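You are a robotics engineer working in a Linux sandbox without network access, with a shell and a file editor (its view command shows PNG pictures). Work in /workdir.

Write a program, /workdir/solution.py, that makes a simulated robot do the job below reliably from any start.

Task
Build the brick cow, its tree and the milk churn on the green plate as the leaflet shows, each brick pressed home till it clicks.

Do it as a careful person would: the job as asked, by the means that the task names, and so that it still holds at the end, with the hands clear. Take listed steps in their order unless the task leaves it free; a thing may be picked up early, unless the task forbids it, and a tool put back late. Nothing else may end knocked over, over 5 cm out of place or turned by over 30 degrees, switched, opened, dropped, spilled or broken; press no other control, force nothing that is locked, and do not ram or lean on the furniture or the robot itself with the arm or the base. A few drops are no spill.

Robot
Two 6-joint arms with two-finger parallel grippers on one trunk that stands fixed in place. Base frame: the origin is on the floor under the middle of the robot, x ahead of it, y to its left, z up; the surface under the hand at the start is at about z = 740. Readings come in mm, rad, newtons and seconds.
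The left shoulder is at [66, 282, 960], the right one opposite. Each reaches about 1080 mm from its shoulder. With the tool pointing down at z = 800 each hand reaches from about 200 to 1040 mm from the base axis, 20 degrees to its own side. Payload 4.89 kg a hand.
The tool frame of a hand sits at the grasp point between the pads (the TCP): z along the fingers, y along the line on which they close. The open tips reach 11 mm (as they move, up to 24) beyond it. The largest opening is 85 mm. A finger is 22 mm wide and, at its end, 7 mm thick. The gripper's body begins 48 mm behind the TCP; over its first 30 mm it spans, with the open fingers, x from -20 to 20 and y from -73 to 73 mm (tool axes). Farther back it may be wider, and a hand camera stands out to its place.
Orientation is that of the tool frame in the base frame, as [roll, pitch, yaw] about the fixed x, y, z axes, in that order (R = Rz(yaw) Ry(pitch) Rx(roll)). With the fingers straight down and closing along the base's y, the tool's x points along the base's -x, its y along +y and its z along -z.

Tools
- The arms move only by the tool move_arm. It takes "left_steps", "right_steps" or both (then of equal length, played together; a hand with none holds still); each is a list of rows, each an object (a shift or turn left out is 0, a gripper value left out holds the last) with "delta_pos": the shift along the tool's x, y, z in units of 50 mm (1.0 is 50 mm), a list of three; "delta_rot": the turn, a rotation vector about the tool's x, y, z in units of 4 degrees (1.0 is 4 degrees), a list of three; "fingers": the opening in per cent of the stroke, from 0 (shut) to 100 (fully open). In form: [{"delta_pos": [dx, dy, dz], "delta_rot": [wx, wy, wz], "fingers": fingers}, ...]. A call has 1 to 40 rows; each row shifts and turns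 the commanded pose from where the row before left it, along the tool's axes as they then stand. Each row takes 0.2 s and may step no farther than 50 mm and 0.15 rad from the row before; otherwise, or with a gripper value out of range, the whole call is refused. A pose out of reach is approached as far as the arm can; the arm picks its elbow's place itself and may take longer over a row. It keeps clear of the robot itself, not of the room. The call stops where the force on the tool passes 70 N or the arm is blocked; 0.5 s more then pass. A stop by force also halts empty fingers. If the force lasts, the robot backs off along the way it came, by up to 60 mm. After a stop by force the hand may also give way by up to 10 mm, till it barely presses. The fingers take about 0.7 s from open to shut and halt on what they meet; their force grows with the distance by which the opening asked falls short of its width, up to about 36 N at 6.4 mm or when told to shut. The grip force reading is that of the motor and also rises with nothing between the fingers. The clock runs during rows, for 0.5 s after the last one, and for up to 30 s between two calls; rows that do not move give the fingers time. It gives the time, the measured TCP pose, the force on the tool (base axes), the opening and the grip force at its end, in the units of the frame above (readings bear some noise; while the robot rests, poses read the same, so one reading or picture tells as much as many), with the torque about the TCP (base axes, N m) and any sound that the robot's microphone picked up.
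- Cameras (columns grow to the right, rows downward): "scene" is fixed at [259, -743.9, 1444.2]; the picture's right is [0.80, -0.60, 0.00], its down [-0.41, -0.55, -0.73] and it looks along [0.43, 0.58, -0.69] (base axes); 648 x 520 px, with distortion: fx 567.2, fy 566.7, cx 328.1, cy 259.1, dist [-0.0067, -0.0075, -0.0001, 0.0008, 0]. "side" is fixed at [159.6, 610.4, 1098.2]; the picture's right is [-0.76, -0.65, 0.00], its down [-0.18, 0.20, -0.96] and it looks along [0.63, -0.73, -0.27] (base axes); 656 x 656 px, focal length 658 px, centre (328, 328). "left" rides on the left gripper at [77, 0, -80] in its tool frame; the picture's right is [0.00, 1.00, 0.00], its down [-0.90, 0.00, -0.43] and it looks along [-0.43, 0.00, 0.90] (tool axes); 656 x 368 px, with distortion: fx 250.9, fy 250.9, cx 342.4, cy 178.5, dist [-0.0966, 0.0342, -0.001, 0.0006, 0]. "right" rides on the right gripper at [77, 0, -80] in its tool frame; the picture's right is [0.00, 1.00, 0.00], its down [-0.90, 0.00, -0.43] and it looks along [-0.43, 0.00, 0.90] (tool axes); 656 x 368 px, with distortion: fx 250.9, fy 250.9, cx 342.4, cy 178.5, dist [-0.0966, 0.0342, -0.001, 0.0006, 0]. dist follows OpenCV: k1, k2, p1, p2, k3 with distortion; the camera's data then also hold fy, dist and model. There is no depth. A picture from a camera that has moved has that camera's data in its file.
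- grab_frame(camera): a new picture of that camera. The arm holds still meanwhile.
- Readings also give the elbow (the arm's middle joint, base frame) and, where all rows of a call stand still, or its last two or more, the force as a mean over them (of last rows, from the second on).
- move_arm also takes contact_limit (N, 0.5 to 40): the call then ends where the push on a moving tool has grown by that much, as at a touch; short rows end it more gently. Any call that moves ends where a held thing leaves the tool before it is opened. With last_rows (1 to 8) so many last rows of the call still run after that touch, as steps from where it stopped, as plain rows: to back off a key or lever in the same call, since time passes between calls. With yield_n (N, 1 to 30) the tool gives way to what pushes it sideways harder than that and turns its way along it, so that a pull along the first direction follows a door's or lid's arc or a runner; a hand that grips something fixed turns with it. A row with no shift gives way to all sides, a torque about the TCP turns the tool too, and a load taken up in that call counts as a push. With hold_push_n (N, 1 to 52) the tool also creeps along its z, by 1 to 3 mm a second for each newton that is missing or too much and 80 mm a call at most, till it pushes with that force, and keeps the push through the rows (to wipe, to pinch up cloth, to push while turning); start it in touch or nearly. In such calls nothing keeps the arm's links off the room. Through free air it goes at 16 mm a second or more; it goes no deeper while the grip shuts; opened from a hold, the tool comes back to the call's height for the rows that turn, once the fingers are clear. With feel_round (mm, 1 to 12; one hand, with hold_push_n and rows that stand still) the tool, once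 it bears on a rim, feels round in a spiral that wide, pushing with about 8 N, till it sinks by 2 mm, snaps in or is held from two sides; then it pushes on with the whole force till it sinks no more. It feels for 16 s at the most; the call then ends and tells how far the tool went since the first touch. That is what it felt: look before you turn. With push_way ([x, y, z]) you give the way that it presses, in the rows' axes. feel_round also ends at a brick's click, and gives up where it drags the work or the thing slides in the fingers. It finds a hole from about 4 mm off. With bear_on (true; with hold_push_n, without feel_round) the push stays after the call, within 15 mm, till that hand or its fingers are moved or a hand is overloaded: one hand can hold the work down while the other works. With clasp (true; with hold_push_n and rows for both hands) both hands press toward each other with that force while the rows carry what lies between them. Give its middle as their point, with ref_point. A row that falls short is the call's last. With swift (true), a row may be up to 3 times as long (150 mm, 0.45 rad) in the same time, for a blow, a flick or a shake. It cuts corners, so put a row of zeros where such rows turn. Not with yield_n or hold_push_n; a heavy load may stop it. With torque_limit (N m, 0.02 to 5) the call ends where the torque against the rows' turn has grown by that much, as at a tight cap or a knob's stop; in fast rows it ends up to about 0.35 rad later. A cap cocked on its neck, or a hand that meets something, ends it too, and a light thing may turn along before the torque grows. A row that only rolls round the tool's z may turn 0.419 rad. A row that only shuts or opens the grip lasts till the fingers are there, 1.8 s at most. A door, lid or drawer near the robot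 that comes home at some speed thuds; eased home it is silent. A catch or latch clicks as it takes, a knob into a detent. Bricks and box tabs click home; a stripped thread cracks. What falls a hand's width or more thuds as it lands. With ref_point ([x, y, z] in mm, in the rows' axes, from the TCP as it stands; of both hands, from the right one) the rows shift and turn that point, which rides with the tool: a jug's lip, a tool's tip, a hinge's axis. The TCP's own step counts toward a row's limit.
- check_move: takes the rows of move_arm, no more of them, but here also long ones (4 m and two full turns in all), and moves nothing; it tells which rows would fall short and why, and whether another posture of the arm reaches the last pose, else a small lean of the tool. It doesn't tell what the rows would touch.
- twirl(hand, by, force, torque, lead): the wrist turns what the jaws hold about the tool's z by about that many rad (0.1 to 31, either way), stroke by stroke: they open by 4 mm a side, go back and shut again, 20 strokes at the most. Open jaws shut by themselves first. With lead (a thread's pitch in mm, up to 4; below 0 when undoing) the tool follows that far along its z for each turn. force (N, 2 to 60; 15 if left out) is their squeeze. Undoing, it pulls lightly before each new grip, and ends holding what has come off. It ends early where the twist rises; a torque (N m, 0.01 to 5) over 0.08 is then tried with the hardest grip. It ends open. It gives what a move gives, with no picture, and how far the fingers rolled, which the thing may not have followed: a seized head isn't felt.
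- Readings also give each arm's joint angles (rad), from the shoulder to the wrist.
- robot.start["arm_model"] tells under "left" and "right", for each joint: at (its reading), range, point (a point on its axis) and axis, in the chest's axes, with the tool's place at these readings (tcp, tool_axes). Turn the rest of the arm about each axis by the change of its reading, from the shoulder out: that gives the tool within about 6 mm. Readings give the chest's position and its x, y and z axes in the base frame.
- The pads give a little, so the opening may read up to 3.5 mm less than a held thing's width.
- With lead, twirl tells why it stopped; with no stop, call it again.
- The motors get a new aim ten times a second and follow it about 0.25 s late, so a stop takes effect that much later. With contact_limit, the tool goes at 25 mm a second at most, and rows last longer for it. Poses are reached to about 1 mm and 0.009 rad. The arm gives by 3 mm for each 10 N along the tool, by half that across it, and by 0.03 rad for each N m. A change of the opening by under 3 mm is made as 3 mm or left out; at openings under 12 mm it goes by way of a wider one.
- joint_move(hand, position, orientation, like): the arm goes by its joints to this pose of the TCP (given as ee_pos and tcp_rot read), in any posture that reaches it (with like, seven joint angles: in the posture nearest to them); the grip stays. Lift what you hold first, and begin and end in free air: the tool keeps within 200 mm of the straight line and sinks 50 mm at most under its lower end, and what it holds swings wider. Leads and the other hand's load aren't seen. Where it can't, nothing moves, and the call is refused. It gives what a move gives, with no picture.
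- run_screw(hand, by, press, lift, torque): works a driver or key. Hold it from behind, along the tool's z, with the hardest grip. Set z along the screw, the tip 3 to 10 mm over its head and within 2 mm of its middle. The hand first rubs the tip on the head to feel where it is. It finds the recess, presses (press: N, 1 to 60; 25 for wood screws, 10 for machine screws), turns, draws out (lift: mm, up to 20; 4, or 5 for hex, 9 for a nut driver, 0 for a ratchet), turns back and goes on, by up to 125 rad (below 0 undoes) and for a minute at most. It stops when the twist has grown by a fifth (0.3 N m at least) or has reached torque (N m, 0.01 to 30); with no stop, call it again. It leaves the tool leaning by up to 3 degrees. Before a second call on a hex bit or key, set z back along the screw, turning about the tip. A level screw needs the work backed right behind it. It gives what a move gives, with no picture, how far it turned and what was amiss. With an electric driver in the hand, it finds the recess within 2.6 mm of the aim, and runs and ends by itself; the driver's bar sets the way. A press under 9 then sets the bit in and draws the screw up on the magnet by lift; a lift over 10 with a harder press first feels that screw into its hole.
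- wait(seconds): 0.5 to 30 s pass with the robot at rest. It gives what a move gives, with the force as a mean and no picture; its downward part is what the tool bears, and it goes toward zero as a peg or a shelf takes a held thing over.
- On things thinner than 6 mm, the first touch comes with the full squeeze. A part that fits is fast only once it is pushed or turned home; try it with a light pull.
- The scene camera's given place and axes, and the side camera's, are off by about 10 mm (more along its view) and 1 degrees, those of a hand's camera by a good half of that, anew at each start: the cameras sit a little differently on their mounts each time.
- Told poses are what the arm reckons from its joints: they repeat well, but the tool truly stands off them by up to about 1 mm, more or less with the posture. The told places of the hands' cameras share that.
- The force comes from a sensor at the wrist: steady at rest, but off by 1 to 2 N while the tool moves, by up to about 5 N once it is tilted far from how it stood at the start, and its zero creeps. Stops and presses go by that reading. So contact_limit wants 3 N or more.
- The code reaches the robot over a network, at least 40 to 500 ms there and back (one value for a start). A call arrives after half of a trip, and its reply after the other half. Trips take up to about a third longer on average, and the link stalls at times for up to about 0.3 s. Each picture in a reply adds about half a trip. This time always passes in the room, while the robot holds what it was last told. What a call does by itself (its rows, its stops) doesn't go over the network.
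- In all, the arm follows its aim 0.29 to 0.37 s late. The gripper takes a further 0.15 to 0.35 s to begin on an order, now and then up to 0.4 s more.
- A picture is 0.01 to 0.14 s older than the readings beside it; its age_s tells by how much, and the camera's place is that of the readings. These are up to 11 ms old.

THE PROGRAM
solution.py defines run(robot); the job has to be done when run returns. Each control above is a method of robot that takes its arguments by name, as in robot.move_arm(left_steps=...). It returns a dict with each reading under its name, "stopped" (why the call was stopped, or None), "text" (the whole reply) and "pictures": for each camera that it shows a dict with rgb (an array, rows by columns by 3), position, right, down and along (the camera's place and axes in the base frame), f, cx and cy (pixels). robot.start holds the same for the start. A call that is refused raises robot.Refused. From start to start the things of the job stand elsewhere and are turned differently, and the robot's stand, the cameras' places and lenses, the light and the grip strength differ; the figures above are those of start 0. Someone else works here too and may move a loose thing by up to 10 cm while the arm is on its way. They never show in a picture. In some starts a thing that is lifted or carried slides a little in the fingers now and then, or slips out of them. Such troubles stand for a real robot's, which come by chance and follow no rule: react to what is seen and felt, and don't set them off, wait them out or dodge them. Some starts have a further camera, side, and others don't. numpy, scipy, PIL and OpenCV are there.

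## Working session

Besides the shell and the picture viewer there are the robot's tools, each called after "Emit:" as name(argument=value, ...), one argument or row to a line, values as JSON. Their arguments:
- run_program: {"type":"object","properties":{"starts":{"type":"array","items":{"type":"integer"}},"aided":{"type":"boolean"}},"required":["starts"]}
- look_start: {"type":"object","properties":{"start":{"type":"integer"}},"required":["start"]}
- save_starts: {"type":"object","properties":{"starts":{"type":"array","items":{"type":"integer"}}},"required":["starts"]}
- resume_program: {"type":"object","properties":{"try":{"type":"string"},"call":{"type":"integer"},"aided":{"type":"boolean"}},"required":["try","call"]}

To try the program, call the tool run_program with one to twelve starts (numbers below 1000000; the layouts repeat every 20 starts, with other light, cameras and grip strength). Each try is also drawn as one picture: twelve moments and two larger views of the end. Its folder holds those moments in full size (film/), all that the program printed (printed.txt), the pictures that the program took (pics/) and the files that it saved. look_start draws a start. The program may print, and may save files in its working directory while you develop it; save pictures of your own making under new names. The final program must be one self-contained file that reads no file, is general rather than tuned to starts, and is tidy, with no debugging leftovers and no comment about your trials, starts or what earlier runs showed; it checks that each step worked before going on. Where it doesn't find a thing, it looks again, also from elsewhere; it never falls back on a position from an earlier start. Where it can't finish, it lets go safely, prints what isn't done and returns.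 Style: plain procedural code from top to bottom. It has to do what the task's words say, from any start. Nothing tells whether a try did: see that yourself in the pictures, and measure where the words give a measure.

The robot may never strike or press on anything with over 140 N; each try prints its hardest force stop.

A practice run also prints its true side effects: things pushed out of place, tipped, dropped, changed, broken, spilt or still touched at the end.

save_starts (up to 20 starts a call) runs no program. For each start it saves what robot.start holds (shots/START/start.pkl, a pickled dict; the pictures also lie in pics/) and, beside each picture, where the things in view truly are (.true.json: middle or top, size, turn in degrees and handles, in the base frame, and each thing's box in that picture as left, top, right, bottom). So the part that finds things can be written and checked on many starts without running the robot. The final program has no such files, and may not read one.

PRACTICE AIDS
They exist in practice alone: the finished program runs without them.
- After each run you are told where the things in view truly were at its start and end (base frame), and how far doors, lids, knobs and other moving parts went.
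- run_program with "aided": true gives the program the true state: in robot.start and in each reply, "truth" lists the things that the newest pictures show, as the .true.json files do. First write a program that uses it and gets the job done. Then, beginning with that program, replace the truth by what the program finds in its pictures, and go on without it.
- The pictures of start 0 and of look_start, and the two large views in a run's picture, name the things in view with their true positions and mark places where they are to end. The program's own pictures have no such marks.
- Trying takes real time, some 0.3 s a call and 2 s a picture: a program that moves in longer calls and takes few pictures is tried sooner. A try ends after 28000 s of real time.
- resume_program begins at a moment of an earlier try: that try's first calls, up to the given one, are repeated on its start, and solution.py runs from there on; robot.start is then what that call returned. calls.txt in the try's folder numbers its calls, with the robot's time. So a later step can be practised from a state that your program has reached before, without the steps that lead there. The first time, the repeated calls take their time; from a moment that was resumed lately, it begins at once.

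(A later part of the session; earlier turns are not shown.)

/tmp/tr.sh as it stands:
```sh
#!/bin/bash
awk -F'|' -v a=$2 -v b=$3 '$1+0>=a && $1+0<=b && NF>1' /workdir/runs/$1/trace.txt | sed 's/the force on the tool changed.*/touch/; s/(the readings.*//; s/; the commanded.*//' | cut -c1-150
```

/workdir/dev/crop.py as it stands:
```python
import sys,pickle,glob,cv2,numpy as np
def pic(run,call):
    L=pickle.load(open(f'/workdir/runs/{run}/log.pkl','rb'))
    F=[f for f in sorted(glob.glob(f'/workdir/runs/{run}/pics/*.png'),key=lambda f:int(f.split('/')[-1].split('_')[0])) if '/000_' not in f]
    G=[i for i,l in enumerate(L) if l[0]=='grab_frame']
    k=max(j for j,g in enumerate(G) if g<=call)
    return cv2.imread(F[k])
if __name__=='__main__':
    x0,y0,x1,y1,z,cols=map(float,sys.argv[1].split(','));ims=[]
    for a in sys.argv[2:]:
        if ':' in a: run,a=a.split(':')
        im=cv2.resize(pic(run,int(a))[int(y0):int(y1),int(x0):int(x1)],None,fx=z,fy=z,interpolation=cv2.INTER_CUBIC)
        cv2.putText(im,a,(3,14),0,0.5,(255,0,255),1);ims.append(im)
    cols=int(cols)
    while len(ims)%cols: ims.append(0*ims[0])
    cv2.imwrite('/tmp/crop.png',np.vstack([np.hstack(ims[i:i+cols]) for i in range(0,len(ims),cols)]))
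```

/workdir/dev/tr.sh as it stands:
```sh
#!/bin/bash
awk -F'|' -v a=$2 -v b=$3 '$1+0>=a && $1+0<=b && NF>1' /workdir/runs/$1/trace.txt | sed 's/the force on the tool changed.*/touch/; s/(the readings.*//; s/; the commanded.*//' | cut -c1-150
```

Emit:
run_program(
  starts=[2,3,4,5,6,7,8,9,10,11],
)

```text
start 2: the program ran to its end; ended at 887 s after 565 calls; force stops 0; side effects: none; picture: runs/016_start2/film.png
truly, at the start (base frame, mm): green base plate middle [739.0, -240.0, 745.0], turned 5.0 degrees; black two-by-two brick middle [533.0, -205.0, 752.0], turned 116.0 degrees; black two-by-two brick middle [473.0, -107.0, 752.0], turned 135.0 degrees; white two-by-two brick middle [772.0, -89.0, 752.0], turned 75.0 degrees; white two-by-two brick middle [703.0, -8.0, 752.0], turned 46.0 degrees; white two-by-six brick middle [592.0, 134.0, 752.0], turned 64.0 degrees; brown two-by-two brick middle [650.0, 281.0, 752.0], turned -30.0 degrees; white two-by-two brick middle [501.0, 333.0, 752.0], turned -142.0 degrees; brown two-by-three brick middle [488.0, 50.0, 752.0], turned 133.0 degrees; white two-by-four building plate middle [572.0, -90.0, 745.0], turned 139.0 degrees; red two-by-three brick middle [670.0, -125.0, 752.0], turned 93.0 degrees; white two-by-four brick middle [577.0, -576.0, 752.0], turned 67.0 degrees; brown two-by-four brick middle [775.0, 191.0, 752.0], turned 127.0 degrees; pink two-by-two sloped brick middle [521.0, -280.0, 752.0], turned -26.0 degrees; yellow round brick middle [497.0, -366.0, 752.0], turned 156.0 degrees; yellow round brick middle [748.0, -612.0, 752.0], turned -85.0 degrees
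truly, at the end (base frame, mm): green base plate middle [739.0, -239.0, 745.0], turned 4.0 degrees; black two-by-two brick middle [817.0, -202.0, 758.0], turned 94.0 degrees; black two-by-two brick middle [753.0, -206.0, 758.0], turned 94.0 degrees; white two-by-two brick middle [753.0, -206.0, 777.0], turned 94.0 degrees; white two-by-two brick middle [817.0, -202.0, 777.0], turned 4.0 degrees; white two-by-six brick middle [785.0, -204.0, 796.0], turned 4.0 degrees; brown two-by-two brick middle [817.0, -202.0, 816.0], turned 4.0 degrees; white two-by-two brick middle [785.0, -204.0, 816.0], turned 94.0 degrees; brown two-by-three brick middle [745.0, -207.0, 816.0], turned -176.0 degrees; white two-by-four building plate middle [801.0, -203.0, 829.0], turned -176.0 degrees; red two-by-three brick middle [745.0, -207.0, 835.0], turned 4.0 degrees; white two-by-four brick middle [737.0, -207.0, 854.0], turned -176.0 degrees; brown two-by-four brick middle [753.0, -206.0, 873.0], turned 94.0 degrees; pink two-by-two sloped brick middle [721.0, -208.0, 873.0], turned -176.0 degrees; yellow round brick middle [747.0, -230.0, 893.0], turned 160.0 degrees; yellow round brick middle [744.0, -183.0, 893.0], turned -21.0 degrees
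404|637 !put back yellow round
The cow, the tree and the churn are built.
calls 566 real s 481

start 3: the program ran to its end; ended at 828 s after 562 calls; force stops 0; side effects: none; picture: runs/016_start3/film.png
truly, at the start (base frame, mm): green base plate middle [762.0, -158.0, 745.0], turned -93.0 degrees; black two-by-two brick middle [646.0, -135.0, 752.0], turned -118.0 degrees; black two-by-two brick middle [642.0, -304.0, 752.0], turned 130.0 degrees; white two-by-two brick middle [878.0, -377.0, 752.0], turned 23.0 degrees; white two-by-two brick middle [816.0, 83.0, 752.0], turned -141.0 degrees; white two-by-six brick middle [871.0, 302.0, 752.0], turned -167.0 degrees; brown two-by-two brick middle [892.0, 137.0, 752.0], turned 177.0 degrees; white two-by-two brick middle [922.0, 47.0, 752.0], turned -25.0 degrees; brown two-by-three brick middle [635.0, 47.0, 752.0], turned 73.0 degrees; white two-by-four building plate middle [631.0, 157.0, 745.0], turned -54.0 degrees; red two-by-three brick middle [731.0, 14.0, 752.0], turned -2.0 degrees; white two-by-four brick middle [828.0, -577.0, 752.0], turned 51.0 degrees; brown two-by-four brick middle [734.0, 316.0, 752.0], turned 74.0 degrees; pink two-by-two sloped brick middle [625.0, -230.0, 752.0], turned 80.0 degrees; yellow round brick middle [891.0, -326.0, 752.0], turned -152.0 degrees; yellow round brick middle [731.0, -575.0, 752.0], turned 155.0 degrees
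truly, at the end (base frame, mm): green base plate middle [762.0, -158.0, 745.0], turned -94.0 degrees; black two-by-two brick middle [731.0, -140.0, 758.0], turned -94.0 degrees; black two-by-two brick middle [735.0, -76.0, 758.0], turned 86.0 degrees; white two-by-two brick middle [736.0, -76.0, 777.0], turned -4.0 degrees; white two-by-two brick middle [731.0, -140.0, 777.0], turned -94.0 degrees; white two-by-six brick middle [733.0, -108.0, 797.0], turned 86.0 degrees; brown two-by-two brick middle [736.0, -76.0, 816.0], turned 176.0 degrees; white two-by-two brick middle [734.0, -108.0, 816.0], turned -94.0 degrees; brown two-by-three brick middle [731.0, -148.0, 816.0], turned 86.0 degrees; white two-by-four building plate middle [735.0, -92.0, 829.0], turned -94.0 degrees; red two-by-three brick middle [731.0, -148.0, 835.0], turned -94.0 degrees; white two-by-four brick middle [730.0, -156.0, 854.0], turned 86.0 degrees; brown two-by-four brick middle [732.0, -140.0, 873.0], turned -4.0 degrees; pink two-by-two sloped brick middle [730.0, -172.0, 873.0], turned -94.0 degrees; yellow round brick middle [708.0, -146.0, 893.0], turned -156.0 degrees; yellow round brick middle [755.0, -150.0, 892.0], turned -179.0 degrees
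The cow, the tree and the churn are built.
calls 563 real s 468

start 4: the program ran to its end; ended at 834 s after 587 calls; force stops 0; side effects: none; picture: runs/016_start4/film.png
truly, at the start (base frame, mm): green base plate middle [558.0, -150.0, 745.0], turned -89.0 degrees; black two-by-two brick middle [698.0, -210.0, 752.0], turned 148.0 degrees; black two-by-two brick middle [451.0, -384.0, 752.0], turned -39.0 degrees; white two-by-two brick middle [427.0, -80.0, 752.0], turned 155.0 degrees; white two-by-two brick middle [675.0, -147.0, 752.0], turned -173.0 degrees; white two-by-six brick middle [495.0, 225.0, 752.0], turned 81.0 degrees; brown two-by-two brick middle [684.0, -10.0, 752.0], turned -132.0 degrees; white two-by-two brick middle [630.0, 69.0, 752.0], turned -178.0 degrees; brown two-by-three brick middle [692.0, 217.0, 752.0], turned -9.0 degrees; white two-by-four building plate middle [435.0, 388.0, 745.0], turned -142.0 degrees; red two-by-three brick middle [485.0, 47.0, 752.0], turned 178.0 degrees; white two-by-four brick middle [631.0, -324.0, 752.0], turned -10.0 degrees; brown two-by-four brick middle [518.0, 350.0, 752.0], turned 118.0 degrees; pink two-by-two sloped brick middle [599.0, -465.0, 752.0], turned 134.0 degrees; yellow round brick middle [531.0, -295.0, 752.0], turned 142.0 degrees; yellow round brick middle [589.0, -592.0, 752.0], turned 85.0 degrees
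truly, at the end (base frame, mm): green base plate middle [558.0, -151.0, 745.0], turned -88.0 degrees; black two-by-two brick middle [591.0, -166.0, 758.0], turned -178.0 degrees; black two-by-two brick middle [593.0, -230.0, 758.0], turned 2.0 degrees; white two-by-two brick middle [592.0, -198.0, 816.0], turned -178.0 degrees; white two-by-two brick middle [593.0, -230.0, 777.0], turned -178.0 degrees; white two-by-six brick middle [592.0, -198.0, 797.0], turned 92.0 degrees; brown two-by-two brick middle [593.0, -230.0, 816.0], turned -178.0 degrees; white two-by-two brick middle [591.0, -166.0, 777.0], turned -178.0 degrees; brown two-by-three brick middle [591.0, -158.0, 816.0], turned -88.0 degrees; white two-by-four building plate middle [593.0, -214.0, 829.0], turned 92.0 degrees; red two-by-three brick middle [591.0, -158.0, 835.0], turned 92.0 degrees; white two-by-four brick middle [591.0, -150.0, 854.0], turned 92.0 degrees; brown two-by-four brick middle [591.0, -166.0, 874.0], turned -178.0 degrees; pink two-by-two sloped brick middle [590.0, -134.0, 873.0], turned 92.0 degrees; yellow round brick middle [615.0, -157.0, 893.0], turned 157.0 degrees; yellow round brick middle [567.0, -158.0, 893.0], turned 134.0 degrees
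127|181 !search white 2x2 [674.00 -147.00]
497|711 !no click lime 4x4 plate
510|727 !no click from above lime 4x4 plate
528|751 !no click lime 4x4 plate
540|766 !no click from above lime 4x4 plate
The cow, the tree and the churn are built.
calls 588 real s 507

start 5: the program ran to its end; ended at 695 s after 430 calls; force stops 0; side effects: none; picture: runs/016_start5/film.png
truly, at the start (base frame, mm): green base plate middle [845.0, -119.0, 745.0], turned -117.0 degrees; black two-by-two brick middle [707.0, -11.0, 752.0], turned 95.0 degrees; black two-by-two brick middle [820.0, -315.0, 752.0], turned 153.0 degrees; white two-by-two brick middle [757.0, -601.0, 752.0], turned -29.0 degrees; white two-by-two brick middle [672.0, 285.0, 752.0], turned -172.0 degrees; white two-by-six brick middle [960.0, 198.0, 752.0], turned -4.0 degrees; brown two-by-two brick middle [758.0, 78.0, 752.0], turned -80.0 degrees; white two-by-two brick middle [815.0, 126.0, 752.0], turned -14.0 degrees; brown two-by-three brick middle [817.0, 245.0, 752.0], turned 65.0 degrees; white two-by-four building plate middle [836.0, 378.0, 745.0], turned 107.0 degrees; red two-by-three brick middle [894.0, 92.0, 752.0], turned 53.0 degrees; white two-by-four brick middle [742.0, -305.0, 752.0], turned 5.0 degrees; brown two-by-four brick middle [646.0, 111.0, 752.0], turned -33.0 degrees; pink two-by-two sloped brick middle [888.0, -270.0, 752.0], turned -111.0 degrees; yellow round brick middle [674.0, -456.0, 752.0], turned -172.0 degrees; yellow round brick middle [723.0, -460.0, 752.0], turned -91.0 degrees
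truly, at the end (base frame, mm): green base plate middle [843.0, -115.0, 745.0], turned -118.0 degrees; black two-by-two brick middle [852.0, -30.0, 758.0], turned 62.0 degrees; black two-by-two brick middle [822.0, -86.0, 758.0], turned 152.0 degrees; white two-by-two brick middle [852.0, -30.0, 777.0], turned -28.0 degrees; white two-by-two brick middle [837.0, -58.0, 816.0], turned -117.0 degrees; white two-by-six brick middle [837.0, -58.0, 797.0], turned 63.0 degrees; brown two-by-two brick middle [852.0, -30.0, 816.0], turned -117.0 degrees; white two-by-two brick middle [822.0, -86.0, 777.0], turned -27.0 degrees; brown two-by-three brick middle [819.0, -94.0, 816.0], turned 63.0 degrees; white two-by-four building plate middle [845.0, -44.0, 829.0], turned -117.0 degrees; red two-by-three brick middle [819.0, -94.0, 835.0], turned 63.0 degrees; white two-by-four brick middle [816.0, -101.0, 854.0], turned 63.0 degrees; brown two-by-four brick middle [823.0, -87.0, 873.0], turned -27.0 degrees; pink two-by-two sloped brick middle [809.0, -115.0, 873.0], turned -117.0 degrees; yellow round brick middle [674.0, -456.0, 752.0], turned -172.0 degrees; yellow round brick middle [723.0, -460.0, 752.0], turned -91.0 degrees
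184|283 !search white 2x6 [700.00 -30.00]
429|673 !no plan yellow round
Not done: yellow round, yellow round, brown round, grey round, brown round, lime 4x4 plate, lime 2x2
calls 431 real s 398

start 6: the program ran to its end; ended at 764 s after 535 calls; force stops 0; side effects: none; picture: runs/016_start6/film.png
truly, at the start (base frame, mm): green base plate middle [580.0, -152.0, 745.0], turned -89.0 degrees; black two-by-two brick middle [603.0, 363.0, 752.0], turned 40.0 degrees; black two-by-two brick middle [688.0, -230.0, 752.0], turned 75.0 degrees; white two-by-two brick middle [423.0, -235.0, 752.0], turned -179.0 degrees; white two-by-two brick middle [577.0, 49.0, 752.0], turned -60.0 degrees; white two-by-six brick middle [667.0, 229.0, 752.0], turned 3.0 degrees; brown two-by-two brick middle [603.0, -15.0, 752.0], turned -138.0 degrees; white two-by-two brick middle [503.0, 214.0, 752.0], turned -2.0 degrees; brown two-by-three brick middle [505.0, 116.0, 752.0], turned 12.0 degrees; white two-by-four building plate middle [456.0, 320.0, 745.0], turned -83.0 degrees; red two-by-three brick middle [502.0, -14.0, 752.0], turned -98.0 degrees; white two-by-four brick middle [471.0, -382.0, 752.0], turned 27.0 degrees; brown two-by-four brick middle [417.0, -69.0, 752.0], turned -85.0 degrees; pink two-by-two sloped brick middle [512.0, -535.0, 752.0], turned 122.0 degrees; yellow round brick middle [683.0, -316.0, 752.0], turned 174.0 degrees; yellow round brick middle [429.0, -137.0, 752.0], turned 32.0 degrees
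truly, at the end (base frame, mm): green base plate middle [576.0, -153.0, 745.0], turned -90.0 degrees; black two-by-two brick middle [608.0, -169.0, 758.0], turned 0.0 degrees; black two-by-two brick middle [609.0, -233.0, 758.0], turned 90.0 degrees; white two-by-two brick middle [609.0, -201.0, 816.0], turned -180.0 degrees; white two-by-two brick middle [608.0, -169.0, 777.0], turned 0.0 degrees; white two-by-six brick middle [609.0, -201.0, 797.0], turned -90.0 degrees; brown two-by-two brick middle [609.0, -233.0, 816.0], turned -90.0 degrees; white two-by-two brick middle [609.0, -233.0, 777.0], turned 1.0 degrees; brown two-by-three brick middle [608.0, -161.0, 816.0], turned -90.0 degrees; white two-by-four building plate middle [609.0, -217.0, 829.0], turned -90.0 degrees; red two-by-three brick middle [609.0, -161.0, 835.0], turned -90.0 degrees; white two-by-four brick middle [609.0, -152.0, 854.0], turned 90.0 degrees; brown two-by-four brick middle [609.0, -168.0, 873.0], turned -180.0 degrees; pink two-by-two sloped brick middle [608.0, -136.0, 873.0], turned 90.0 degrees; yellow round brick middle [633.0, -160.0, 893.0], turned 175.0 degrees; yellow round brick middle [585.0, -160.0, 893.0], turned 32.0 degrees
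130|193 !put back white 2x2
The cow, the tree and the churn are built.
calls 536 real s 477

start 7: the program ran to its end; ended at 876 s after 527 calls; force stops 0; side effects: none; picture: runs/016_start7/film.png
truly, at the start (base frame, mm): green base plate middle [665.0, -219.0, 745.0], turned -3.0 degrees; black two-by-two brick middle [463.0, 161.0, 752.0], turned 127.0 degrees; black two-by-two brick middle [488.0, -367.0, 752.0], turned 114.0 degrees; white two-by-two brick middle [507.0, -89.0, 752.0], turned 5.0 degrees; white two-by-two brick middle [661.0, 305.0, 752.0], turned 28.0 degrees; white two-by-six brick middle [530.0, 105.0, 752.0], turned 72.0 degrees; brown two-by-two brick middle [695.0, 7.0, 752.0], turned -15.0 degrees; white two-by-two brick middle [632.0, -4.0, 752.0], turned 49.0 degrees; brown two-by-three brick middle [498.0, 231.0, 752.0], turned 114.0 degrees; white two-by-four building plate middle [737.0, 208.0, 745.0], turned 19.0 degrees; red two-by-three brick middle [567.0, -44.0, 752.0], turned 99.0 degrees; white two-by-four brick middle [594.0, -391.0, 752.0], turned -102.0 degrees; brown two-by-four brick middle [577.0, 331.0, 752.0], turned 110.0 degrees; pink two-by-two sloped brick middle [572.0, -495.0, 752.0], turned 127.0 degrees; yellow round brick middle [478.0, -476.0, 752.0], turned 147.0 degrees; yellow round brick middle [485.0, -563.0, 752.0], turned -120.0 degrees
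truly, at the end (base frame, mm): green base plate middle [666.0, -220.0, 745.0], turned -4.0 degrees; black two-by-two brick middle [748.0, -193.0, 758.0], turned 86.0 degrees; black two-by-two brick middle [684.0, -189.0, 758.0], turned 86.0 degrees; white two-by-two brick middle [748.0, -193.0, 777.0], turned -4.0 degrees; white two-by-two brick middle [716.0, -191.0, 816.0], turned -4.0 degrees; white two-by-six brick middle [716.0, -191.0, 797.0], turned -4.0 degrees; brown two-by-two brick middle [748.0, -193.0, 816.0], turned -4.0 degrees; white two-by-two brick middle [684.0, -189.0, 777.0], turned -4.0 degrees; brown two-by-three brick middle [676.0, -188.0, 816.0], turned 176.0 degrees; white two-by-four building plate middle [732.0, -192.0, 829.0], turned -4.0 degrees; red two-by-three brick middle [676.0, -188.0, 835.0], turned 176.0 degrees; white two-by-four brick middle [668.0, -188.0, 854.0], turned 176.0 degrees; brown two-by-four brick middle [684.0, -189.0, 873.0], turned 86.0 degrees; pink two-by-two sloped brick middle [652.0, -187.0, 873.0], turned 176.0 degrees; yellow round brick middle [674.0, -212.0, 893.0], turned 156.0 degrees; yellow round brick middle [677.0, -164.0, 893.0], turned -67.0 degrees
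The cow, the tree and the churn are built.
calls 528 real s 486

start 8: the program ran to its end; ended at 739 s after 549 calls; force stops 0; side effects: none; picture: runs/016_start8/film.png
truly, at the start (base frame, mm): green base plate middle [708.0, -101.0, 745.0], turned -89.0 degrees; black two-by-two brick middle [590.0, -64.0, 752.0], turned -22.0 degrees; black two-by-two brick middle [713.0, -523.0, 752.0], turned -150.0 degrees; white two-by-two brick middle [819.0, -261.0, 752.0], turned -73.0 degrees; white two-by-two brick middle [901.0, 234.0, 752.0], turned 46.0 degrees; white two-by-six brick middle [840.0, -131.0, 752.0], turned -116.0 degrees; brown two-by-two brick middle [834.0, 16.0, 752.0], turned -17.0 degrees; white two-by-two brick middle [696.0, 253.0, 752.0], turned -92.0 degrees; brown two-by-three brick middle [613.0, 328.0, 752.0], turned -170.0 degrees; white two-by-four building plate middle [853.0, 95.0, 745.0], turned 103.0 degrees; red two-by-three brick middle [697.0, 82.0, 752.0], turned 6.0 degrees; white two-by-four brick middle [615.0, -462.0, 752.0], turned 29.0 degrees; brown two-by-four brick middle [628.0, 153.0, 752.0], turned -81.0 degrees; pink two-by-two sloped brick middle [844.0, -386.0, 752.0], turned 28.0 degrees; yellow round brick middle [727.0, -262.0, 752.0], turned -174.0 degrees; yellow round brick middle [814.0, -207.0, 752.0], turned 150.0 degrees
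truly, at the end (base frame, mm): green base plate middle [706.0, -99.0, 745.0], turned -89.0 degrees; black two-by-two brick middle [674.0, -84.0, 758.0], turned 1.0 degrees; black two-by-two brick middle [673.0, -20.0, 758.0], turned -89.0 degrees; white two-by-two brick middle [673.0, -20.0, 777.0], turned -89.0 degrees; white two-by-two brick middle [673.0, -52.0, 816.0], turned 1.0 degrees; white two-by-six brick middle [673.0, -52.0, 797.0], turned -89.0 degrees; brown two-by-two brick middle [673.0, -20.0, 816.0], turned 1.0 degrees; white two-by-two brick middle [674.0, -84.0, 777.0], turned -89.0 degrees; brown two-by-three brick middle [674.0, -92.0, 816.0], turned 91.0 degrees; white two-by-four building plate middle [673.0, -36.0, 829.0], turned 91.0 degrees; red two-by-three brick middle [674.0, -92.0, 835.0], turned -89.0 degrees; white two-by-four brick middle [674.0, -100.0, 854.0], turned 91.0 degrees; brown two-by-four brick middle [674.0, -84.0, 873.0], turned -179.0 degrees; pink two-by-two sloped brick middle [675.0, -116.0, 873.0], turned -89.0 degrees; yellow round brick middle [650.0, -92.0, 893.0], turned -173.0 degrees; yellow round brick middle [698.0, -91.0, 892.0], turned 152.0 degrees
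The cow, the tree and the churn are built.
calls 550 real s 445

start 9: the program ran to its end; ended at 1046 s after 587 calls; force stops 0; side effects: none; picture: runs/016_start9/film.png
truly, at the start (base frame, mm): green base plate middle [600.0, -33.0, 745.0], turned -165.0 degrees; black two-by-two brick middle [658.0, 100.0, 752.0], turned -71.0 degrees; black two-by-two brick middle [758.0, -1.0, 752.0], turned -51.0 degrees; white two-by-two brick middle [562.0, -165.0, 752.0], turned -118.0 degrees; white two-by-two brick middle [820.0, 433.0, 752.0], turned -102.0 degrees; white two-by-six brick middle [835.0, -72.0, 752.0], turned 178.0 degrees; brown two-by-two brick middle [628.0, 166.0, 752.0], turned -76.0 degrees; white two-by-two brick middle [550.0, 485.0, 752.0], turned 165.0 degrees; brown two-by-three brick middle [576.0, 101.0, 752.0], turned -169.0 degrees; white two-by-four building plate middle [881.0, 139.0, 745.0], turned -29.0 degrees; red two-by-three brick middle [754.0, 134.0, 752.0], turned 47.0 degrees; white two-by-four brick middle [582.0, -264.0, 752.0], turned 101.0 degrees; brown two-by-four brick middle [733.0, 401.0, 752.0], turned 17.0 degrees; pink two-by-two sloped brick middle [691.0, -287.0, 752.0], turned -69.0 degrees; yellow round brick middle [522.0, -221.0, 752.0], turned 38.0 degrees; yellow round brick middle [532.0, -277.0, 752.0], turned -78.0 degrees
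truly, at the end (base frame, mm): green base plate middle [601.0, -31.0, 745.0], turned -166.0 degrees; black two-by-two brick middle [671.0, 19.0, 758.0], turned -76.0 degrees; black two-by-two brick middle [609.0, 4.0, 758.0], turned -76.0 degrees; white two-by-two brick middle [671.0, 19.0, 777.0], turned -76.0 degrees; white two-by-two brick middle [609.0, 4.0, 777.0], turned -76.0 degrees; white two-by-six brick middle [640.0, 11.0, 797.0], turned -166.0 degrees; brown two-by-two brick middle [671.0, 19.0, 816.0], turned -76.0 degrees; white two-by-two brick middle [640.0, 11.0, 816.0], turned -166.0 degrees; brown two-by-three brick middle [601.0, 2.0, 816.0], turned -166.0 degrees; white two-by-four building plate middle [656.0, 15.0, 829.0], turned 14.0 degrees; red two-by-three brick middle [601.0, 2.0, 835.0], turned 14.0 degrees; white two-by-four brick middle [594.0, 0.0, 854.0], turned -166.0 degrees; brown two-by-four brick middle [609.0, 4.0, 873.0], turned -76.0 degrees; pink two-by-two sloped brick middle [578.0, -4.0, 873.0], turned -166.0 degrees; yellow round brick middle [607.0, -21.0, 893.0], turned 31.0 degrees; yellow round brick middle [596.0, 25.0, 893.0], turned -77.0 degrees
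402|710 !put back yellow round
417|738 !put back yellow round
439|778 !no click yellow round
439|778 !put back yellow round
533|953 !search lime 4x4 plate [811.00 -192.00]
The cow, the tree and the churn are built.
calls 588 real s 553

start 10: the program ran to its end; ended at 813 s after 537 calls; force stops 0; side effects: none; picture: runs/016_start10/film.png
truly, at the start (base frame, mm): green base plate middle [663.0, -253.0, 745.0], turned 97.0 degrees; black two-by-two brick middle [580.0, -87.0, 752.0], turned -60.0 degrees; black two-by-two brick middle [486.0, -287.0, 752.0], turned 171.0 degrees; white two-by-two brick middle [585.0, -543.0, 752.0], turned -138.0 degrees; white two-by-two brick middle [487.0, 153.0, 752.0], turned -136.0 degrees; white two-by-six brick middle [465.0, 41.0, 752.0], turned -9.0 degrees; brown two-by-two brick middle [479.0, -73.0, 752.0], turned 74.0 degrees; white two-by-two brick middle [656.0, -80.0, 752.0], turned 20.0 degrees; brown two-by-three brick middle [590.0, 50.0, 752.0], turned -90.0 degrees; white two-by-four building plate middle [704.0, 203.0, 745.0], turned 127.0 degrees; red two-by-three brick middle [514.0, -164.0, 752.0], turned -174.0 degrees; white two-by-four brick middle [440.0, -547.0, 752.0], turned 80.0 degrees; brown two-by-four brick middle [501.0, 330.0, 752.0], turned -179.0 degrees; pink two-by-two sloped brick middle [567.0, -450.0, 752.0], turned 9.0 degrees; yellow round brick middle [411.0, -294.0, 752.0], turned -4.0 degrees; yellow round brick middle [545.0, -220.0, 752.0], turned 45.0 degrees
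truly, at the end (base frame, mm): green base plate middle [658.0, -252.0, 745.0], turned 97.0 degrees; black two-by-two brick middle [625.0, -240.0, 758.0], turned -83.0 degrees; black two-by-two brick middle [617.0, -177.0, 758.0], turned -173.0 degrees; white two-by-two brick middle [621.0, -208.0, 816.0], turned 7.0 degrees; white two-by-two brick middle [625.0, -240.0, 777.0], turned -173.0 degrees; white two-by-six brick middle [621.0, -208.0, 797.0], turned 97.0 degrees; brown two-by-two brick middle [617.0, -177.0, 816.0], turned 97.0 degrees; white two-by-two brick middle [617.0, -177.0, 777.0], turned 7.0 degrees; brown two-by-three brick middle [626.0, -248.0, 816.0], turned 97.0 degrees; white two-by-four building plate middle [619.0, -193.0, 829.0], turned 97.0 degrees; red two-by-three brick middle [626.0, -248.0, 835.0], turned 97.0 degrees; white two-by-four brick middle [627.0, -256.0, 854.0], turned 97.0 degrees; brown two-by-four brick middle [625.0, -240.0, 873.0], turned -173.0 degrees; pink two-by-two sloped brick middle [629.0, -272.0, 873.0], turned -83.0 degrees; yellow round brick middle [603.0, -251.0, 893.0], turned 17.0 degrees; yellow round brick middle [650.0, -245.0, 892.0], turned 66.0 degrees
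294|446 !no click white 2x4 plate
The cow, the tree and the churn are built.
calls 538 real s 465

start 11: the program ran to its end; ended at 982 s after 619 calls; force stops 0; side effects: none; picture: runs/016_start11/film.png
truly, at the start (base frame, mm): green base plate middle [586.0, -73.0, 745.0], turned -87.0 degrees; black two-by-two brick middle [453.0, -99.0, 752.0], turned -77.0 degrees; black two-by-two brick middle [752.0, 23.0, 752.0], turned -99.0 degrees; white two-by-two brick middle [670.0, -301.0, 752.0], turned 119.0 degrees; white two-by-two brick middle [508.0, 126.0, 752.0], turned -102.0 degrees; white two-by-six brick middle [537.0, 248.0, 752.0], turned -81.0 degrees; brown two-by-two brick middle [551.0, 391.0, 752.0], turned 20.0 degrees; white two-by-two brick middle [488.0, 461.0, 752.0], turned -66.0 degrees; brown two-by-three brick middle [468.0, 239.0, 752.0], turned 143.0 degrees; white two-by-four building plate middle [681.0, 111.0, 745.0], turned 11.0 degrees; red two-by-three brick middle [845.0, 190.0, 752.0], turned -50.0 degrees; white two-by-four brick middle [508.0, -543.0, 752.0], turned 87.0 degrees; brown two-by-four brick middle [815.0, 282.0, 752.0], turned 173.0 degrees; pink two-by-two sloped brick middle [581.0, -352.0, 752.0], turned -74.0 degrees; yellow round brick middle [693.0, -151.0, 752.0], turned 107.0 degrees; yellow round brick middle [714.0, -402.0, 752.0], turned 31.0 degrees
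truly, at the end (base frame, mm): green base plate middle [585.0, -77.0, 745.0], turned -87.0 degrees; black two-by-two brick middle [621.0, -156.0, 758.0], turned -87.0 degrees; black two-by-two brick middle [618.0, -92.0, 758.0], turned -87.0 degrees; white two-by-two brick middle [621.0, -156.0, 777.0], turned 93.0 degrees; white two-by-two brick middle [618.0, -92.0, 777.0], turned -177.0 degrees; white two-by-six brick middle [619.0, -124.0, 797.0], turned -87.0 degrees; brown two-by-two brick middle [621.0, -156.0, 816.0], turned 3.0 degrees; white two-by-two brick middle [619.0, -124.0, 816.0], turned -177.0 degrees; brown two-by-three brick middle [618.0, -83.0, 816.0], turned 93.0 degrees; white two-by-four building plate middle [620.0, -140.0, 829.0], turned -87.0 degrees; red two-by-three brick middle [618.0, -83.0, 835.0], turned -87.0 degrees; white two-by-four brick middle [617.0, -74.0, 854.0], turned -87.0 degrees; brown two-by-four brick middle [618.0, -90.0, 874.0], turned -177.0 degrees; pink two-by-two sloped brick middle [617.0, -58.0, 873.0], turned 93.0 degrees; yellow round brick middle [594.0, -83.0, 893.0], turned 141.0 degrees; yellow round brick middle [642.0, -80.0, 893.0], turned 63.0 degrees
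189|291 !put back brown 2x2
229|355 !put back white 2x2
274|426 !no click brown 2x3
344|537 !put back white 2x4
418|661 !no click pink slope
450|707 !no click yellow round
450|707 !put back yellow round
474|744 !no click yellow round
474|744 !put back yellow round
The cow, the tree and the churn are built.
calls 620 real s 553
```

```bash
cd /workdir; cp -r src dev/src_016; echo S4; dev/tr.sh 016_start4 480 570 | grep -v 'reply'| awk '$2!="press" || NR%2==0' | cut -c1-130; echo S5; dev/tr.sh 016_start5 165 200 | grep -v 'hover\|press'; dev/tr.sh 016_start5 405 431 | grep -v 'hover\|press'
```

```text
S4
482|692 gripped 63.60 22.40 off [-0.22 0.13 0.05 0.06 0.02 0.14] seen [0.29 -0.04 -0.02] 1.00 free [0.28 0.03 -0.09]
485|697 held dx -0.05 [-0.02 -0.02] 0.93 free [0.16 0.11 -0.08]
485|697 plate [0.16 0.48 0.15 -0.06 -0.05 0.25] scan 0.31 0.31 fit 0.79
485|697 seat [-0.19 -0.21 0.04] 0.82
488|701 hover [0.43 0.08 7.51 0.19 0.25 0.14] 0.46 0.00
490|703 hover [0.45 0.48 6.62 0.19 0.25 0.25] 0.71 0.00
492|706 hover [-0.04 -0.24 7.02 -0.22 -0.16 0.25] 0.28 0.00
493|707  press 6.00 h 3.51 F 7.90 xy [0.24 -0.07 0.11 -0.08 -0.13]
495|709  press 10.00 h 3.41 F 17.70 xy [0.04 0.02 0.11 -0.19 -0.13]
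497|711 !no click lime 4x4 plate
504|721  press 8.00 h 3.77 F 12.20 xy [-0.34 0.32 0.10 -0.12 -0.03]
506|723  press 12.00 h 3.67 F 22.10 xy [-0.54 0.51 0.10 -0.12 -0.03]
508|725  press 16.00 h 3.67 F 31.10 xy [-0.64 0.51 -0.01 -0.23 -0.03]
510|727 !no click from above lime 4x4 plate
510|727 PLAN 18 lime 4x4 plate right direct 0.02 at [522.79 -88.78] grasp [0.00 0.00 0.00] tilt 0.00
513|731 sight lime 4x4 plate scan 0.84 fit 0.95 moved [-0.23 -0.82 -0.63 0.52]
517|737 gripped 63.60 22.70 off [-0.34 0.26 -0.20 -0.22 -0.10 -0.24] seen [-0.06 -0.03 0.25] 0.90 free [-0.11 0.04 0.11]
520|741 held dx 0.03 [-0.00 -0.02] 0.89 free [0.01 -0.07 0.05]
520|741 plate [0.10 -0.30 0.06 -0.09 -0.01 0.06] scan 0.28 0.28 fit 0.81
520|741 seat [-0.16 -0.27 0.01] 0.71
523|745 hover [0.20 -0.07 7.15 -0.13 0.06 -0.08] 0.22 0.00
525|747  press 8.00 h 3.67 F 12.70 xy [-0.40 -0.02 -0.11 0.03 -0.02]
527|750  press 12.00 h 3.17 F 19.80 xy [-0.51 0.08 0.01 -0.14 0.04]
528|751 !no click lime 4x4 plate
534|760  press 6.00 h 3.95 F 7.90 xy [-0.01 0.27 0.00 0.05 0.01]
536|762  press 10.00 h 3.95 F 17.50 xy [-0.21 0.36 -0.06 0.05 -0.05]
538|764  press 14.00 h 3.85 F 27.10 xy [-0.42 0.56 -0.06 0.16 -0.05]
540|766 !no click from above lime 4x4 plate
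540|766 PLAN 18 lime 4x4 plate right direct 0.02 at [522.99 -88.78] grasp [0.00 0.00 0.00] tilt 0.00
543|770 sight lime 4x4 plate scan 0.86 fit 0.93 moved [-0.74 -0.52 -0.44 -0.02]
547|776 gripped 63.60 22.40 off [-0.14 -0.13 0.39 0.16 -0.13 -0.01] seen [0.14 -0.03 0.35] 0.86 free [0.11 0.02 -0.00]
550|780 held dx 0.00 [0.02 0.04] 0.86 free [0.17 -0.05 0.04]
550|780 plate [0.36 -0.42 -0.10 -0.08 -0.01 -0.09] scan 0.29 0.29 fit 0.80
550|780 seat [-0.12 -0.20 0.03] 0.86
553|784 hover [0.07 0.07 6.79 -0.05 -0.01 0.00] 0.10 0.00
555|787  press 8.00 h 2.79 F 10.40 xy [-0.13 0.04 0.02 -0.00 -0.12]
557|789  press 12.00 h -0.01 F 12.60 xy [-0.13 0.24 0.02 -0.00 -0.12]
560|793 PLAN 19 lime 2x2 right direct 0.34 at [543.00 -526.00] grasp [0.00 0.00 -90.01] tilt 0.00
563|799 sight lime 2x2 scan 0.80 fit 0.94 moved [-0.19 -0.96 -0.19 -2.78]
567|805 gripped 31.50 22.80 off [0.35 -0.22 -0.75 -0.29 0.15 -0.03] seen [-0.12 -0.06 0.00] 0.84 free [2.14 -2.22 -1.22]
570|812 held dx -0.00 [-0.03 -0.03] 0.83 free [2.04 -2.08 -1.01]
570|812 plate [0.44 0.29 0.39 0.45 0.05 -0.11] scan 0.32 0.32 fit 0.80
570|812 seat [0.02 -0.06 0.01] 0.92
S5
166|249 reply click None
169|253 PLAN 4 white 2x6 left relay [700. -30.] 1.16 at [959.00 198.00] grasp [0.00 0.00 180.01] tilt 15.00
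171|256 sight white 2x6 scan 0.83 fit 1.00 moved [-0.71 0.03 -0.19 0.18]
175|262 gripped 31.60 22.00 off [0.03 -0.20 0.06 -0.21 0.11 -0.04] seen [0.39 0.13 -0.02] 1.00 free [0.02 0.24 0.15]
179|271 reply None stopped in row 10 (left hand): touch
179|271 set down [0.11 -0.17 0.06 -0.16 -0.01 -0.14] [-0.50 -0.10 1.10]
181|275 PLAN 4 white 2x6 right direct 0.39 at [700.00 -30.00] grasp [0.00 0.00 180.01] tilt 0.00
184|283 sight white 2x6 scan 0.00 fit 0.09 moved [-5.07 -7.84 0.07 6.66]
184|283 !search white 2x6 [700.00 -30.00]
196|295 stock 13 16 of 16 strays [([672.0, -446.0], 85), ([724.0, -449.0], 82), ([791.0, -449.0], 133)]
196|295 PLAN 4 white 2x6 right direct 0.10 at [759.00 5.00] grasp [0.00 0.00 180.01] tilt 0.00
198|300 sight white 2x6 scan 0.86 fit 1.00 moved [-0.56 0.04 -0.23 -0.35]
406|638 reply click None
409|642 PLAN 12 pink slope right direct 0.78 at [887.00 -270.00] grasp [0.00 0.00 180.01] tilt 0.00
411|647 sight pink slope scan 0.75 fit 0.84 moved [-0.32 0.61 0.02 0.91]
415|653 gripped 31.60 22.70 off [0.26 -0.54 -0.48 0.07 -0.04 -0.16] seen [0.21 -0.01 -0.02] 0.76 free [1.37 -1.00 -0.05]
418|658 held dx 0.02 [0.05 -0.01] 0.84 free [1.26 -0.91 0.01]
418|658 plate [-0.24 0.05 -0.48 0.01 -0.06 -0.11] scan 0.46 0.46 fit 0.96
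418|658 seat [-0.07 0.02 0.09] 0.82
426|669 reply click None
429|673 !no plan yellow round
```

```bash
cd /workdir && for r in 2 6 9 11; do echo S$r; grep -B3 -A3 '!put back' runs/016_start$r/trace.txt | grep 'gripped\|held\|set down\|put back' | cut -c1-150; done; echo; dev/tr.sh 016_start11 258 284| cut -c1-130;  dev/tr.sh 016_start11 402 428| cut -c1-130
```

```text
S2
401|630 gripped 15.50 42.00 off [-0.47 -0.03 0.21 0.13 0.10 0.19] seen [0.33 -0.07 -0.00] 0.90 free [-0.32 1.15 -1.38]
404|637 held dx 1.14 [0.10 -0.00] 0.48 free [0.47 1.94 -1.41]
404|637 !put back yellow round
407|645 set down [-0.35 0.10 -0.00 -0.07 0.18 0.05] [-0.20 0.20 0.90]
S6
127|187 gripped 31.60 44.10 off [0.33 -0.65 0.02 0.01 0.03 0.16] seen [-0.01 -0.01 -0.07] 0.99 free [0.57 -0.44 -0.71]
130|193 held dx -2.59 [-0.16 -0.06] 0.73 free [0.52 -3.22 -0.62]
130|193 !put back white 2x2
133|200 set down [-0.28 -0.05 -2.90 -0.19 -0.03 0.05] [-0.30 0.00 0.30]
S9
399|704 gripped 15.60 23.30 off [0.12 0.58 0.07 0.26 0.02 -0.02] seen [-0.04 0.15 0.00] 0.95 free [0.42 -0.52 -0.11]
402|710 held dx 1.39 [-0.02 -0.00] 0.48 free [0.25 2.10 -1.79]
402|710 !put back yellow round
405|718 set down [0.10 -0.09 -0.00 -0.06 0.10 0.03] [-0.10 -0.40 0.60]
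414|733 gripped 15.60 23.00 off [0.09 -0.38 0.26 0.25 0.30 -0.13] seen [-0.05 0.14 -0.00] 1.00 free [-0.16 0.16 -0.13]
417|738 held dx 1.10 [-0.13 0.00] 0.36 free [0.31 1.91 -2.02]
417|738 !put back yellow round
420|746 set down [-0.18 0.22 -0.10 0.04 -0.18 -0.14] [-0.80 -0.50 0.60]
439|778 !put back yellow round
442|786 set down [0.04 -0.24 0.00 0.02 0.12 0.15] [-0.40 -0.60 0.50]
S11
186|285 gripped 31.60 43.10 off [0.52 -0.31 0.13 -0.00 0.05 -0.27] seen [0.13 0.00 -0.15] 0.80 free [-0.20 0.48 -0.47]
189|291 held dx -2.23 [0.03 0.01] 0.89 free [0.68 -0.71 -5.47]
189|291 !put back brown 2x2
192|299 set down [-0.66 -0.24 -2.20 0.02 0.17 0.18] [0.20 -0.80 0.10]
226|348 gripped 31.60 42.80 off [0.18 -0.12 -0.24 0.28 -0.10 -0.26] seen [0.38 -0.04 -0.11] 0.96 free [0.23 0.22 -0.34]
229|355 held dx -3.38 [0.08 -0.05] 0.66 free [-0.73 -1.08 7.26]
229|355 !put back white 2x2
232|364 set down [-0.47 -0.57 -3.80 -0.16 -0.02 -0.32] [0.50 -0.80 0.50]
341|529 gripped 31.60 42.40 off [-0.13 0.49 0.70 0.10 -0.11 0.23] seen [0.41 0.03 -0.14] 0.99 free [0.60 -0.14 -0.36]
344|537 held dx -0.43 [-0.02 -0.15] 0.37 free [0.10 -2.54 3.62]
344|537 !put back white 2x4
347|547 set down [-0.33 0.05 -5.80 -0.10 -0.01 0.14] [0.50 -0.60 0.50]
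450|707 !put back yellow round
453|715 set down [-0.40 0.32 -1.60 -0.20 0.02 -0.25] [1.50 -0.50 -0.10]
474|744 !put back yellow round
477|752 set down [-0.10 -0.34 0.40 -0.04 0.04 -0.14] [1.00 -1.00 0.10]

258|402 sight brown 2x3 scan 0.79 fit 1.00 moved [-0.57 0.04 -0.00 -2.08]
262|408 gripped 31.60 42.60 off [0.76 0.29 -0.15 -0.15 -0.02 -0.05] seen [0.21 0.03 -0.03] 0.96 free [0.33 0.04 -0.40]
265|414 held dx 0.02 [-0.09 -0.15] 0.80 free [0.76 -0.43 -0.29]
265|414 plate [-0.82 -0.12 0.05 -0.00 -0.03 -0.06] scan 0.33 0.33 fit 0.94
265|414 seat [-0.01 -0.15 -0.05] 1.00
268|418 hover [0.24 -0.25 7.36 -0.34 -0.14 0.12] 0.39 0.00
269|420  press 6.00 h 4.37 F 7.30 xy [-0.03 0.45 -0.17 0.07 -0.06]
270|421  press 8.00 h 3.17 F 8.90 xy [0.07 0.35 -0.17 0.07 -0.06]
271|422  press 10.00 h 2.77 F 12.00 xy [-0.03 0.45 -0.10 0.18 -0.06]
272|423  press 12.00 h 2.67 F 16.10 xy [-0.13 0.44 -0.10 0.24 -0.06]
273|424  press 14.00 h 2.67 F 20.10 xy [-0.24 0.54 -0.10 0.35 -0.06]
274|426 !no click brown 2x3
280|434  press 6.00 h 1.40 F 1.70 xy [-0.07 0.39 -0.02 0.06 -0.02]
281|435  press 8.00 h 1.30 F 5.00 xy [-0.07 0.39 -0.02 -0.05 -0.02]
282|437  press 10.00 h 0.40 F 7.40 xy [-0.85 0.05 -0.02 -0.11 -0.02]
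283|438  press 12.00 h -0.10 F 9.00 xy [-1.24 -0.17 -0.09 -0.23 -0.02]
284|439 reply click None
284|439  press 14.00 h -0.30 F 13.60 xy [-1.16 0.23 -0.09 -0.23 -0.02]
405|639 gripped 31.60 42.50 off [0.10 0.36 0.15 0.28 -0.00 -0.03] seen [0.77 0.11 -0.00] 0.70 free [3.72 -1.51 -4.77]
408|648 held dx 0.20 [0.00 -0.02] 0.86 free [2.22 -1.03 -1.41]
408|648 plate [-0.28 1.03 -0.26 0.01 0.06 0.20] scan 0.17 0.17 fit 0.89
408|648 seat [-0.15 -0.01 0.03] 0.97
411|652 hover [-0.00 -0.26 7.15 0.02 -0.08 0.09] 0.27 0.27
412|653  press 6.00 h 2.58 F 4.50 xy [0.24 -0.03 -0.01 -0.04 -0.04]
413|655  press 8.00 h 2.18 F 9.10 xy [0.04 -0.14 0.05 -0.04 -0.04]
414|656  press 10.00 h 1.98 F 10.90 xy [-0.56 -0.17 0.05 -0.15 -0.04]
415|657 reply pop None
415|657  press 12.00 h -0.62 F 11.10 xy [-0.46 -0.07 0.16 -0.27 -0.04]
416|658  press 14.00 h -0.72 F 14.10 xy [-0.76 -0.08 0.05 -0.04 -0.04]
417|659  press 16.00 h -0.82 F 18.40 xy [-0.76 -0.18 0.05 -0.04 -0.04]
418|661 !no click pink slope
424|669  press 6.00 h 1.02 F -0.50 xy [-0.07 -0.22 -0.05 -0.04 -0.01]
425|670  press 8.00 h -0.88 F -0.40 xy [0.03 -0.22 -0.05 -0.04 -0.01]
426|672  press 10.00 h -1.08 F 3.60 xy [-0.07 -0.32 0.07 -0.04 -0.07]
427|673  press 12.00 h -1.28 F 7.70 xy [-0.16 -0.43 0.13 0.08 -0.07]
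428|674  press 14.00 h -1.38 F 11.90 xy [-0.45 -0.54 0.13 0.08 -0.07]
```

```bash
cd /workdir && dev/tr.sh 016_start11 428 500 | grep -v hover| cut -c1-130; grep -c pop runs/016_start*/trace.txt; python3 dev/crop.py 192,40,492,330,1.3,3 016_start11:405 408 441 447 471 495
```

```text
428|674  press 14.00 h -1.38 F 11.90 xy [-0.45 -0.54 0.13 0.08 -0.07]
429|675  press 16.00 h -1.28 F 15.50 xy [-0.47 -0.24 0.24 0.36 -0.01]
430|677  press 18.00 h -1.38 F 17.70 xy [-0.67 -0.25 0.24 0.36 -0.01]
431|678  press 20.00 h -1.58 F 22.00 xy [-1.66 -0.41 0.24 0.36 -0.01]
432|679 reply click None
432|679  press 22.00 h -1.78 F 25.90 xy [-2.05 -0.73 0.24 0.25 -0.01]
434|681 PLAN 13 yellow round right direct 0.39 at [714.00 -402.00] grasp [0.00 0.00 0.00] tilt 0.00
436|687 sight yellow round scan 0.91 fit 0.80 moved [0.22 0.11 -0.23 0.00]
440|693 gripped 15.60 43.00 off [0.14 0.33 -0.16 0.12 0.10 0.24] seen [1.23 0.13 -0.00] 0.55 free [0.89 0.55 -0.22]
443|698 held dx 0.34 [0.10 -0.00] 0.50 free [0.28 1.90 -0.86]
443|698 plate [-1.86 0.43 -0.60 0.09 -0.08 -0.01] scan 0.14 0.14 fit 0.73
443|698 seat [-0.19 -0.25 0.06] 0.37
447|703  press 6.00 h 4.59 F 5.40 xy [-0.23 -0.04 -0.05 -0.23 -0.12]
448|705  press 8.00 h 4.49 F 9.30 xy [-0.25 -0.17 0.06 -0.23 -0.12]
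449|706  press 10.00 h 4.29 F 13.70 xy [-0.53 -0.48 0.12 -0.23 -0.12]
450|707 !no click yellow round
450|707 !put back yellow round
453|715 reply None stopped in row 10 (right hand): touch
453|715 set down [-0.40 0.32 -1.60 -0.20 0.02 -0.25] [1.50 -0.50 -0.10]
455|718 PLAN 13 yellow round right direct 0.40 at [714.22 -401.89] grasp [0.00 0.00 0.00] tilt 0.00
458|722 sight yellow round scan 0.88 fit 0.80 moved [0.30 0.62 -0.22 0.00]
462|728 gripped 15.60 42.80 off [-0.27 0.19 0.56 0.34 0.13 -0.05] seen [1.36 -0.13 -0.00] 0.55 free [1.56 -0.52 0.45]
465|733 held dx -0.75 [-0.01 0.00] 0.55 free [0.61 0.82 -1.91]
465|733 plate [0.02 -0.12 -0.06 0.07 -0.05 -0.04] scan 0.15 0.15 fit 0.74
465|733 seat [-0.16 -0.41 0.07] 0.44
471|741  press 6.00 h 3.95 F 5.70 xy [-0.16 -0.23 -0.04 0.02 -0.14]
472|742  press 8.00 h 3.85 F 9.60 xy [-0.14 -0.45 -0.05 -0.21 -0.03]
473|743  press 10.00 h 3.75 F 13.50 xy [-0.50 -0.81 0.01 -0.27 -0.14]
474|744 !no click yellow round
474|744 !put back yellow round
477|752 reply None stopped in row 10 (right hand): touch
477|752 set down [-0.10 -0.34 0.40 -0.04 0.04 -0.14] [1.00 -1.00 0.10]
479|755 PLAN 13 yellow round right direct 0.43 at [714.52 -401.27] grasp [0.00 0.00 0.00] tilt 0.00
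482|759 sight yellow round scan 0.87 fit 0.82 moved [-0.07 -0.08 -0.23 0.00]
486|765 gripped 15.60 43.50 off [0.09 0.02 0.48 -0.06 -0.12 0.12] seen [1.36 0.07 0.00] 0.64 free [0.89 1.26 -3.06]
489|770 held dx -0.78 [0.01 -0.00] 0.68 free [-0.23 0.80 0.81]
489|770 plate [0.01 0.18 1.52 0.16 0.81 -0.12] scan 0.14 0.14 fit 0.85
489|770 seat [0.12 0.25 0.07] 0.98
493|776  press 6.00 h 1.46 F 0.70 xy [-0.06 -0.32 -0.06 0.19 0.03]
494|777  press 8.00 h 0.96 F 3.20 xy [-0.06 -0.32 -0.06 0.08 0.03]
495|778  press 10.00 h -1.54 F 3.50 xy [-0.03 -0.18 -0.06 0.08 0.03]
496|779 reply click None
496|779  press 12.00 h -1.84 F 5.90 xy [-0.14 -0.38 -0.06 0.08 0.03]
499|784 PLAN 14 yellow round right direct 1.83 at [693.00 -151.00] grasp [0.00 0.00 -90.01] tilt -15.00
runs/016_start10/trace.txt:0
runs/016_start11/trace.txt:1
runs/016_start2/trace.txt:0
runs/016_start3/trace.txt:0
runs/016_start4/trace.txt:0
runs/016_start5/trace.txt:0
runs/016_start6/trace.txt:0
runs/016_start7/trace.txt:0
runs/016_start8/trace.txt:0
runs/016_start9/trace.txt:0
```

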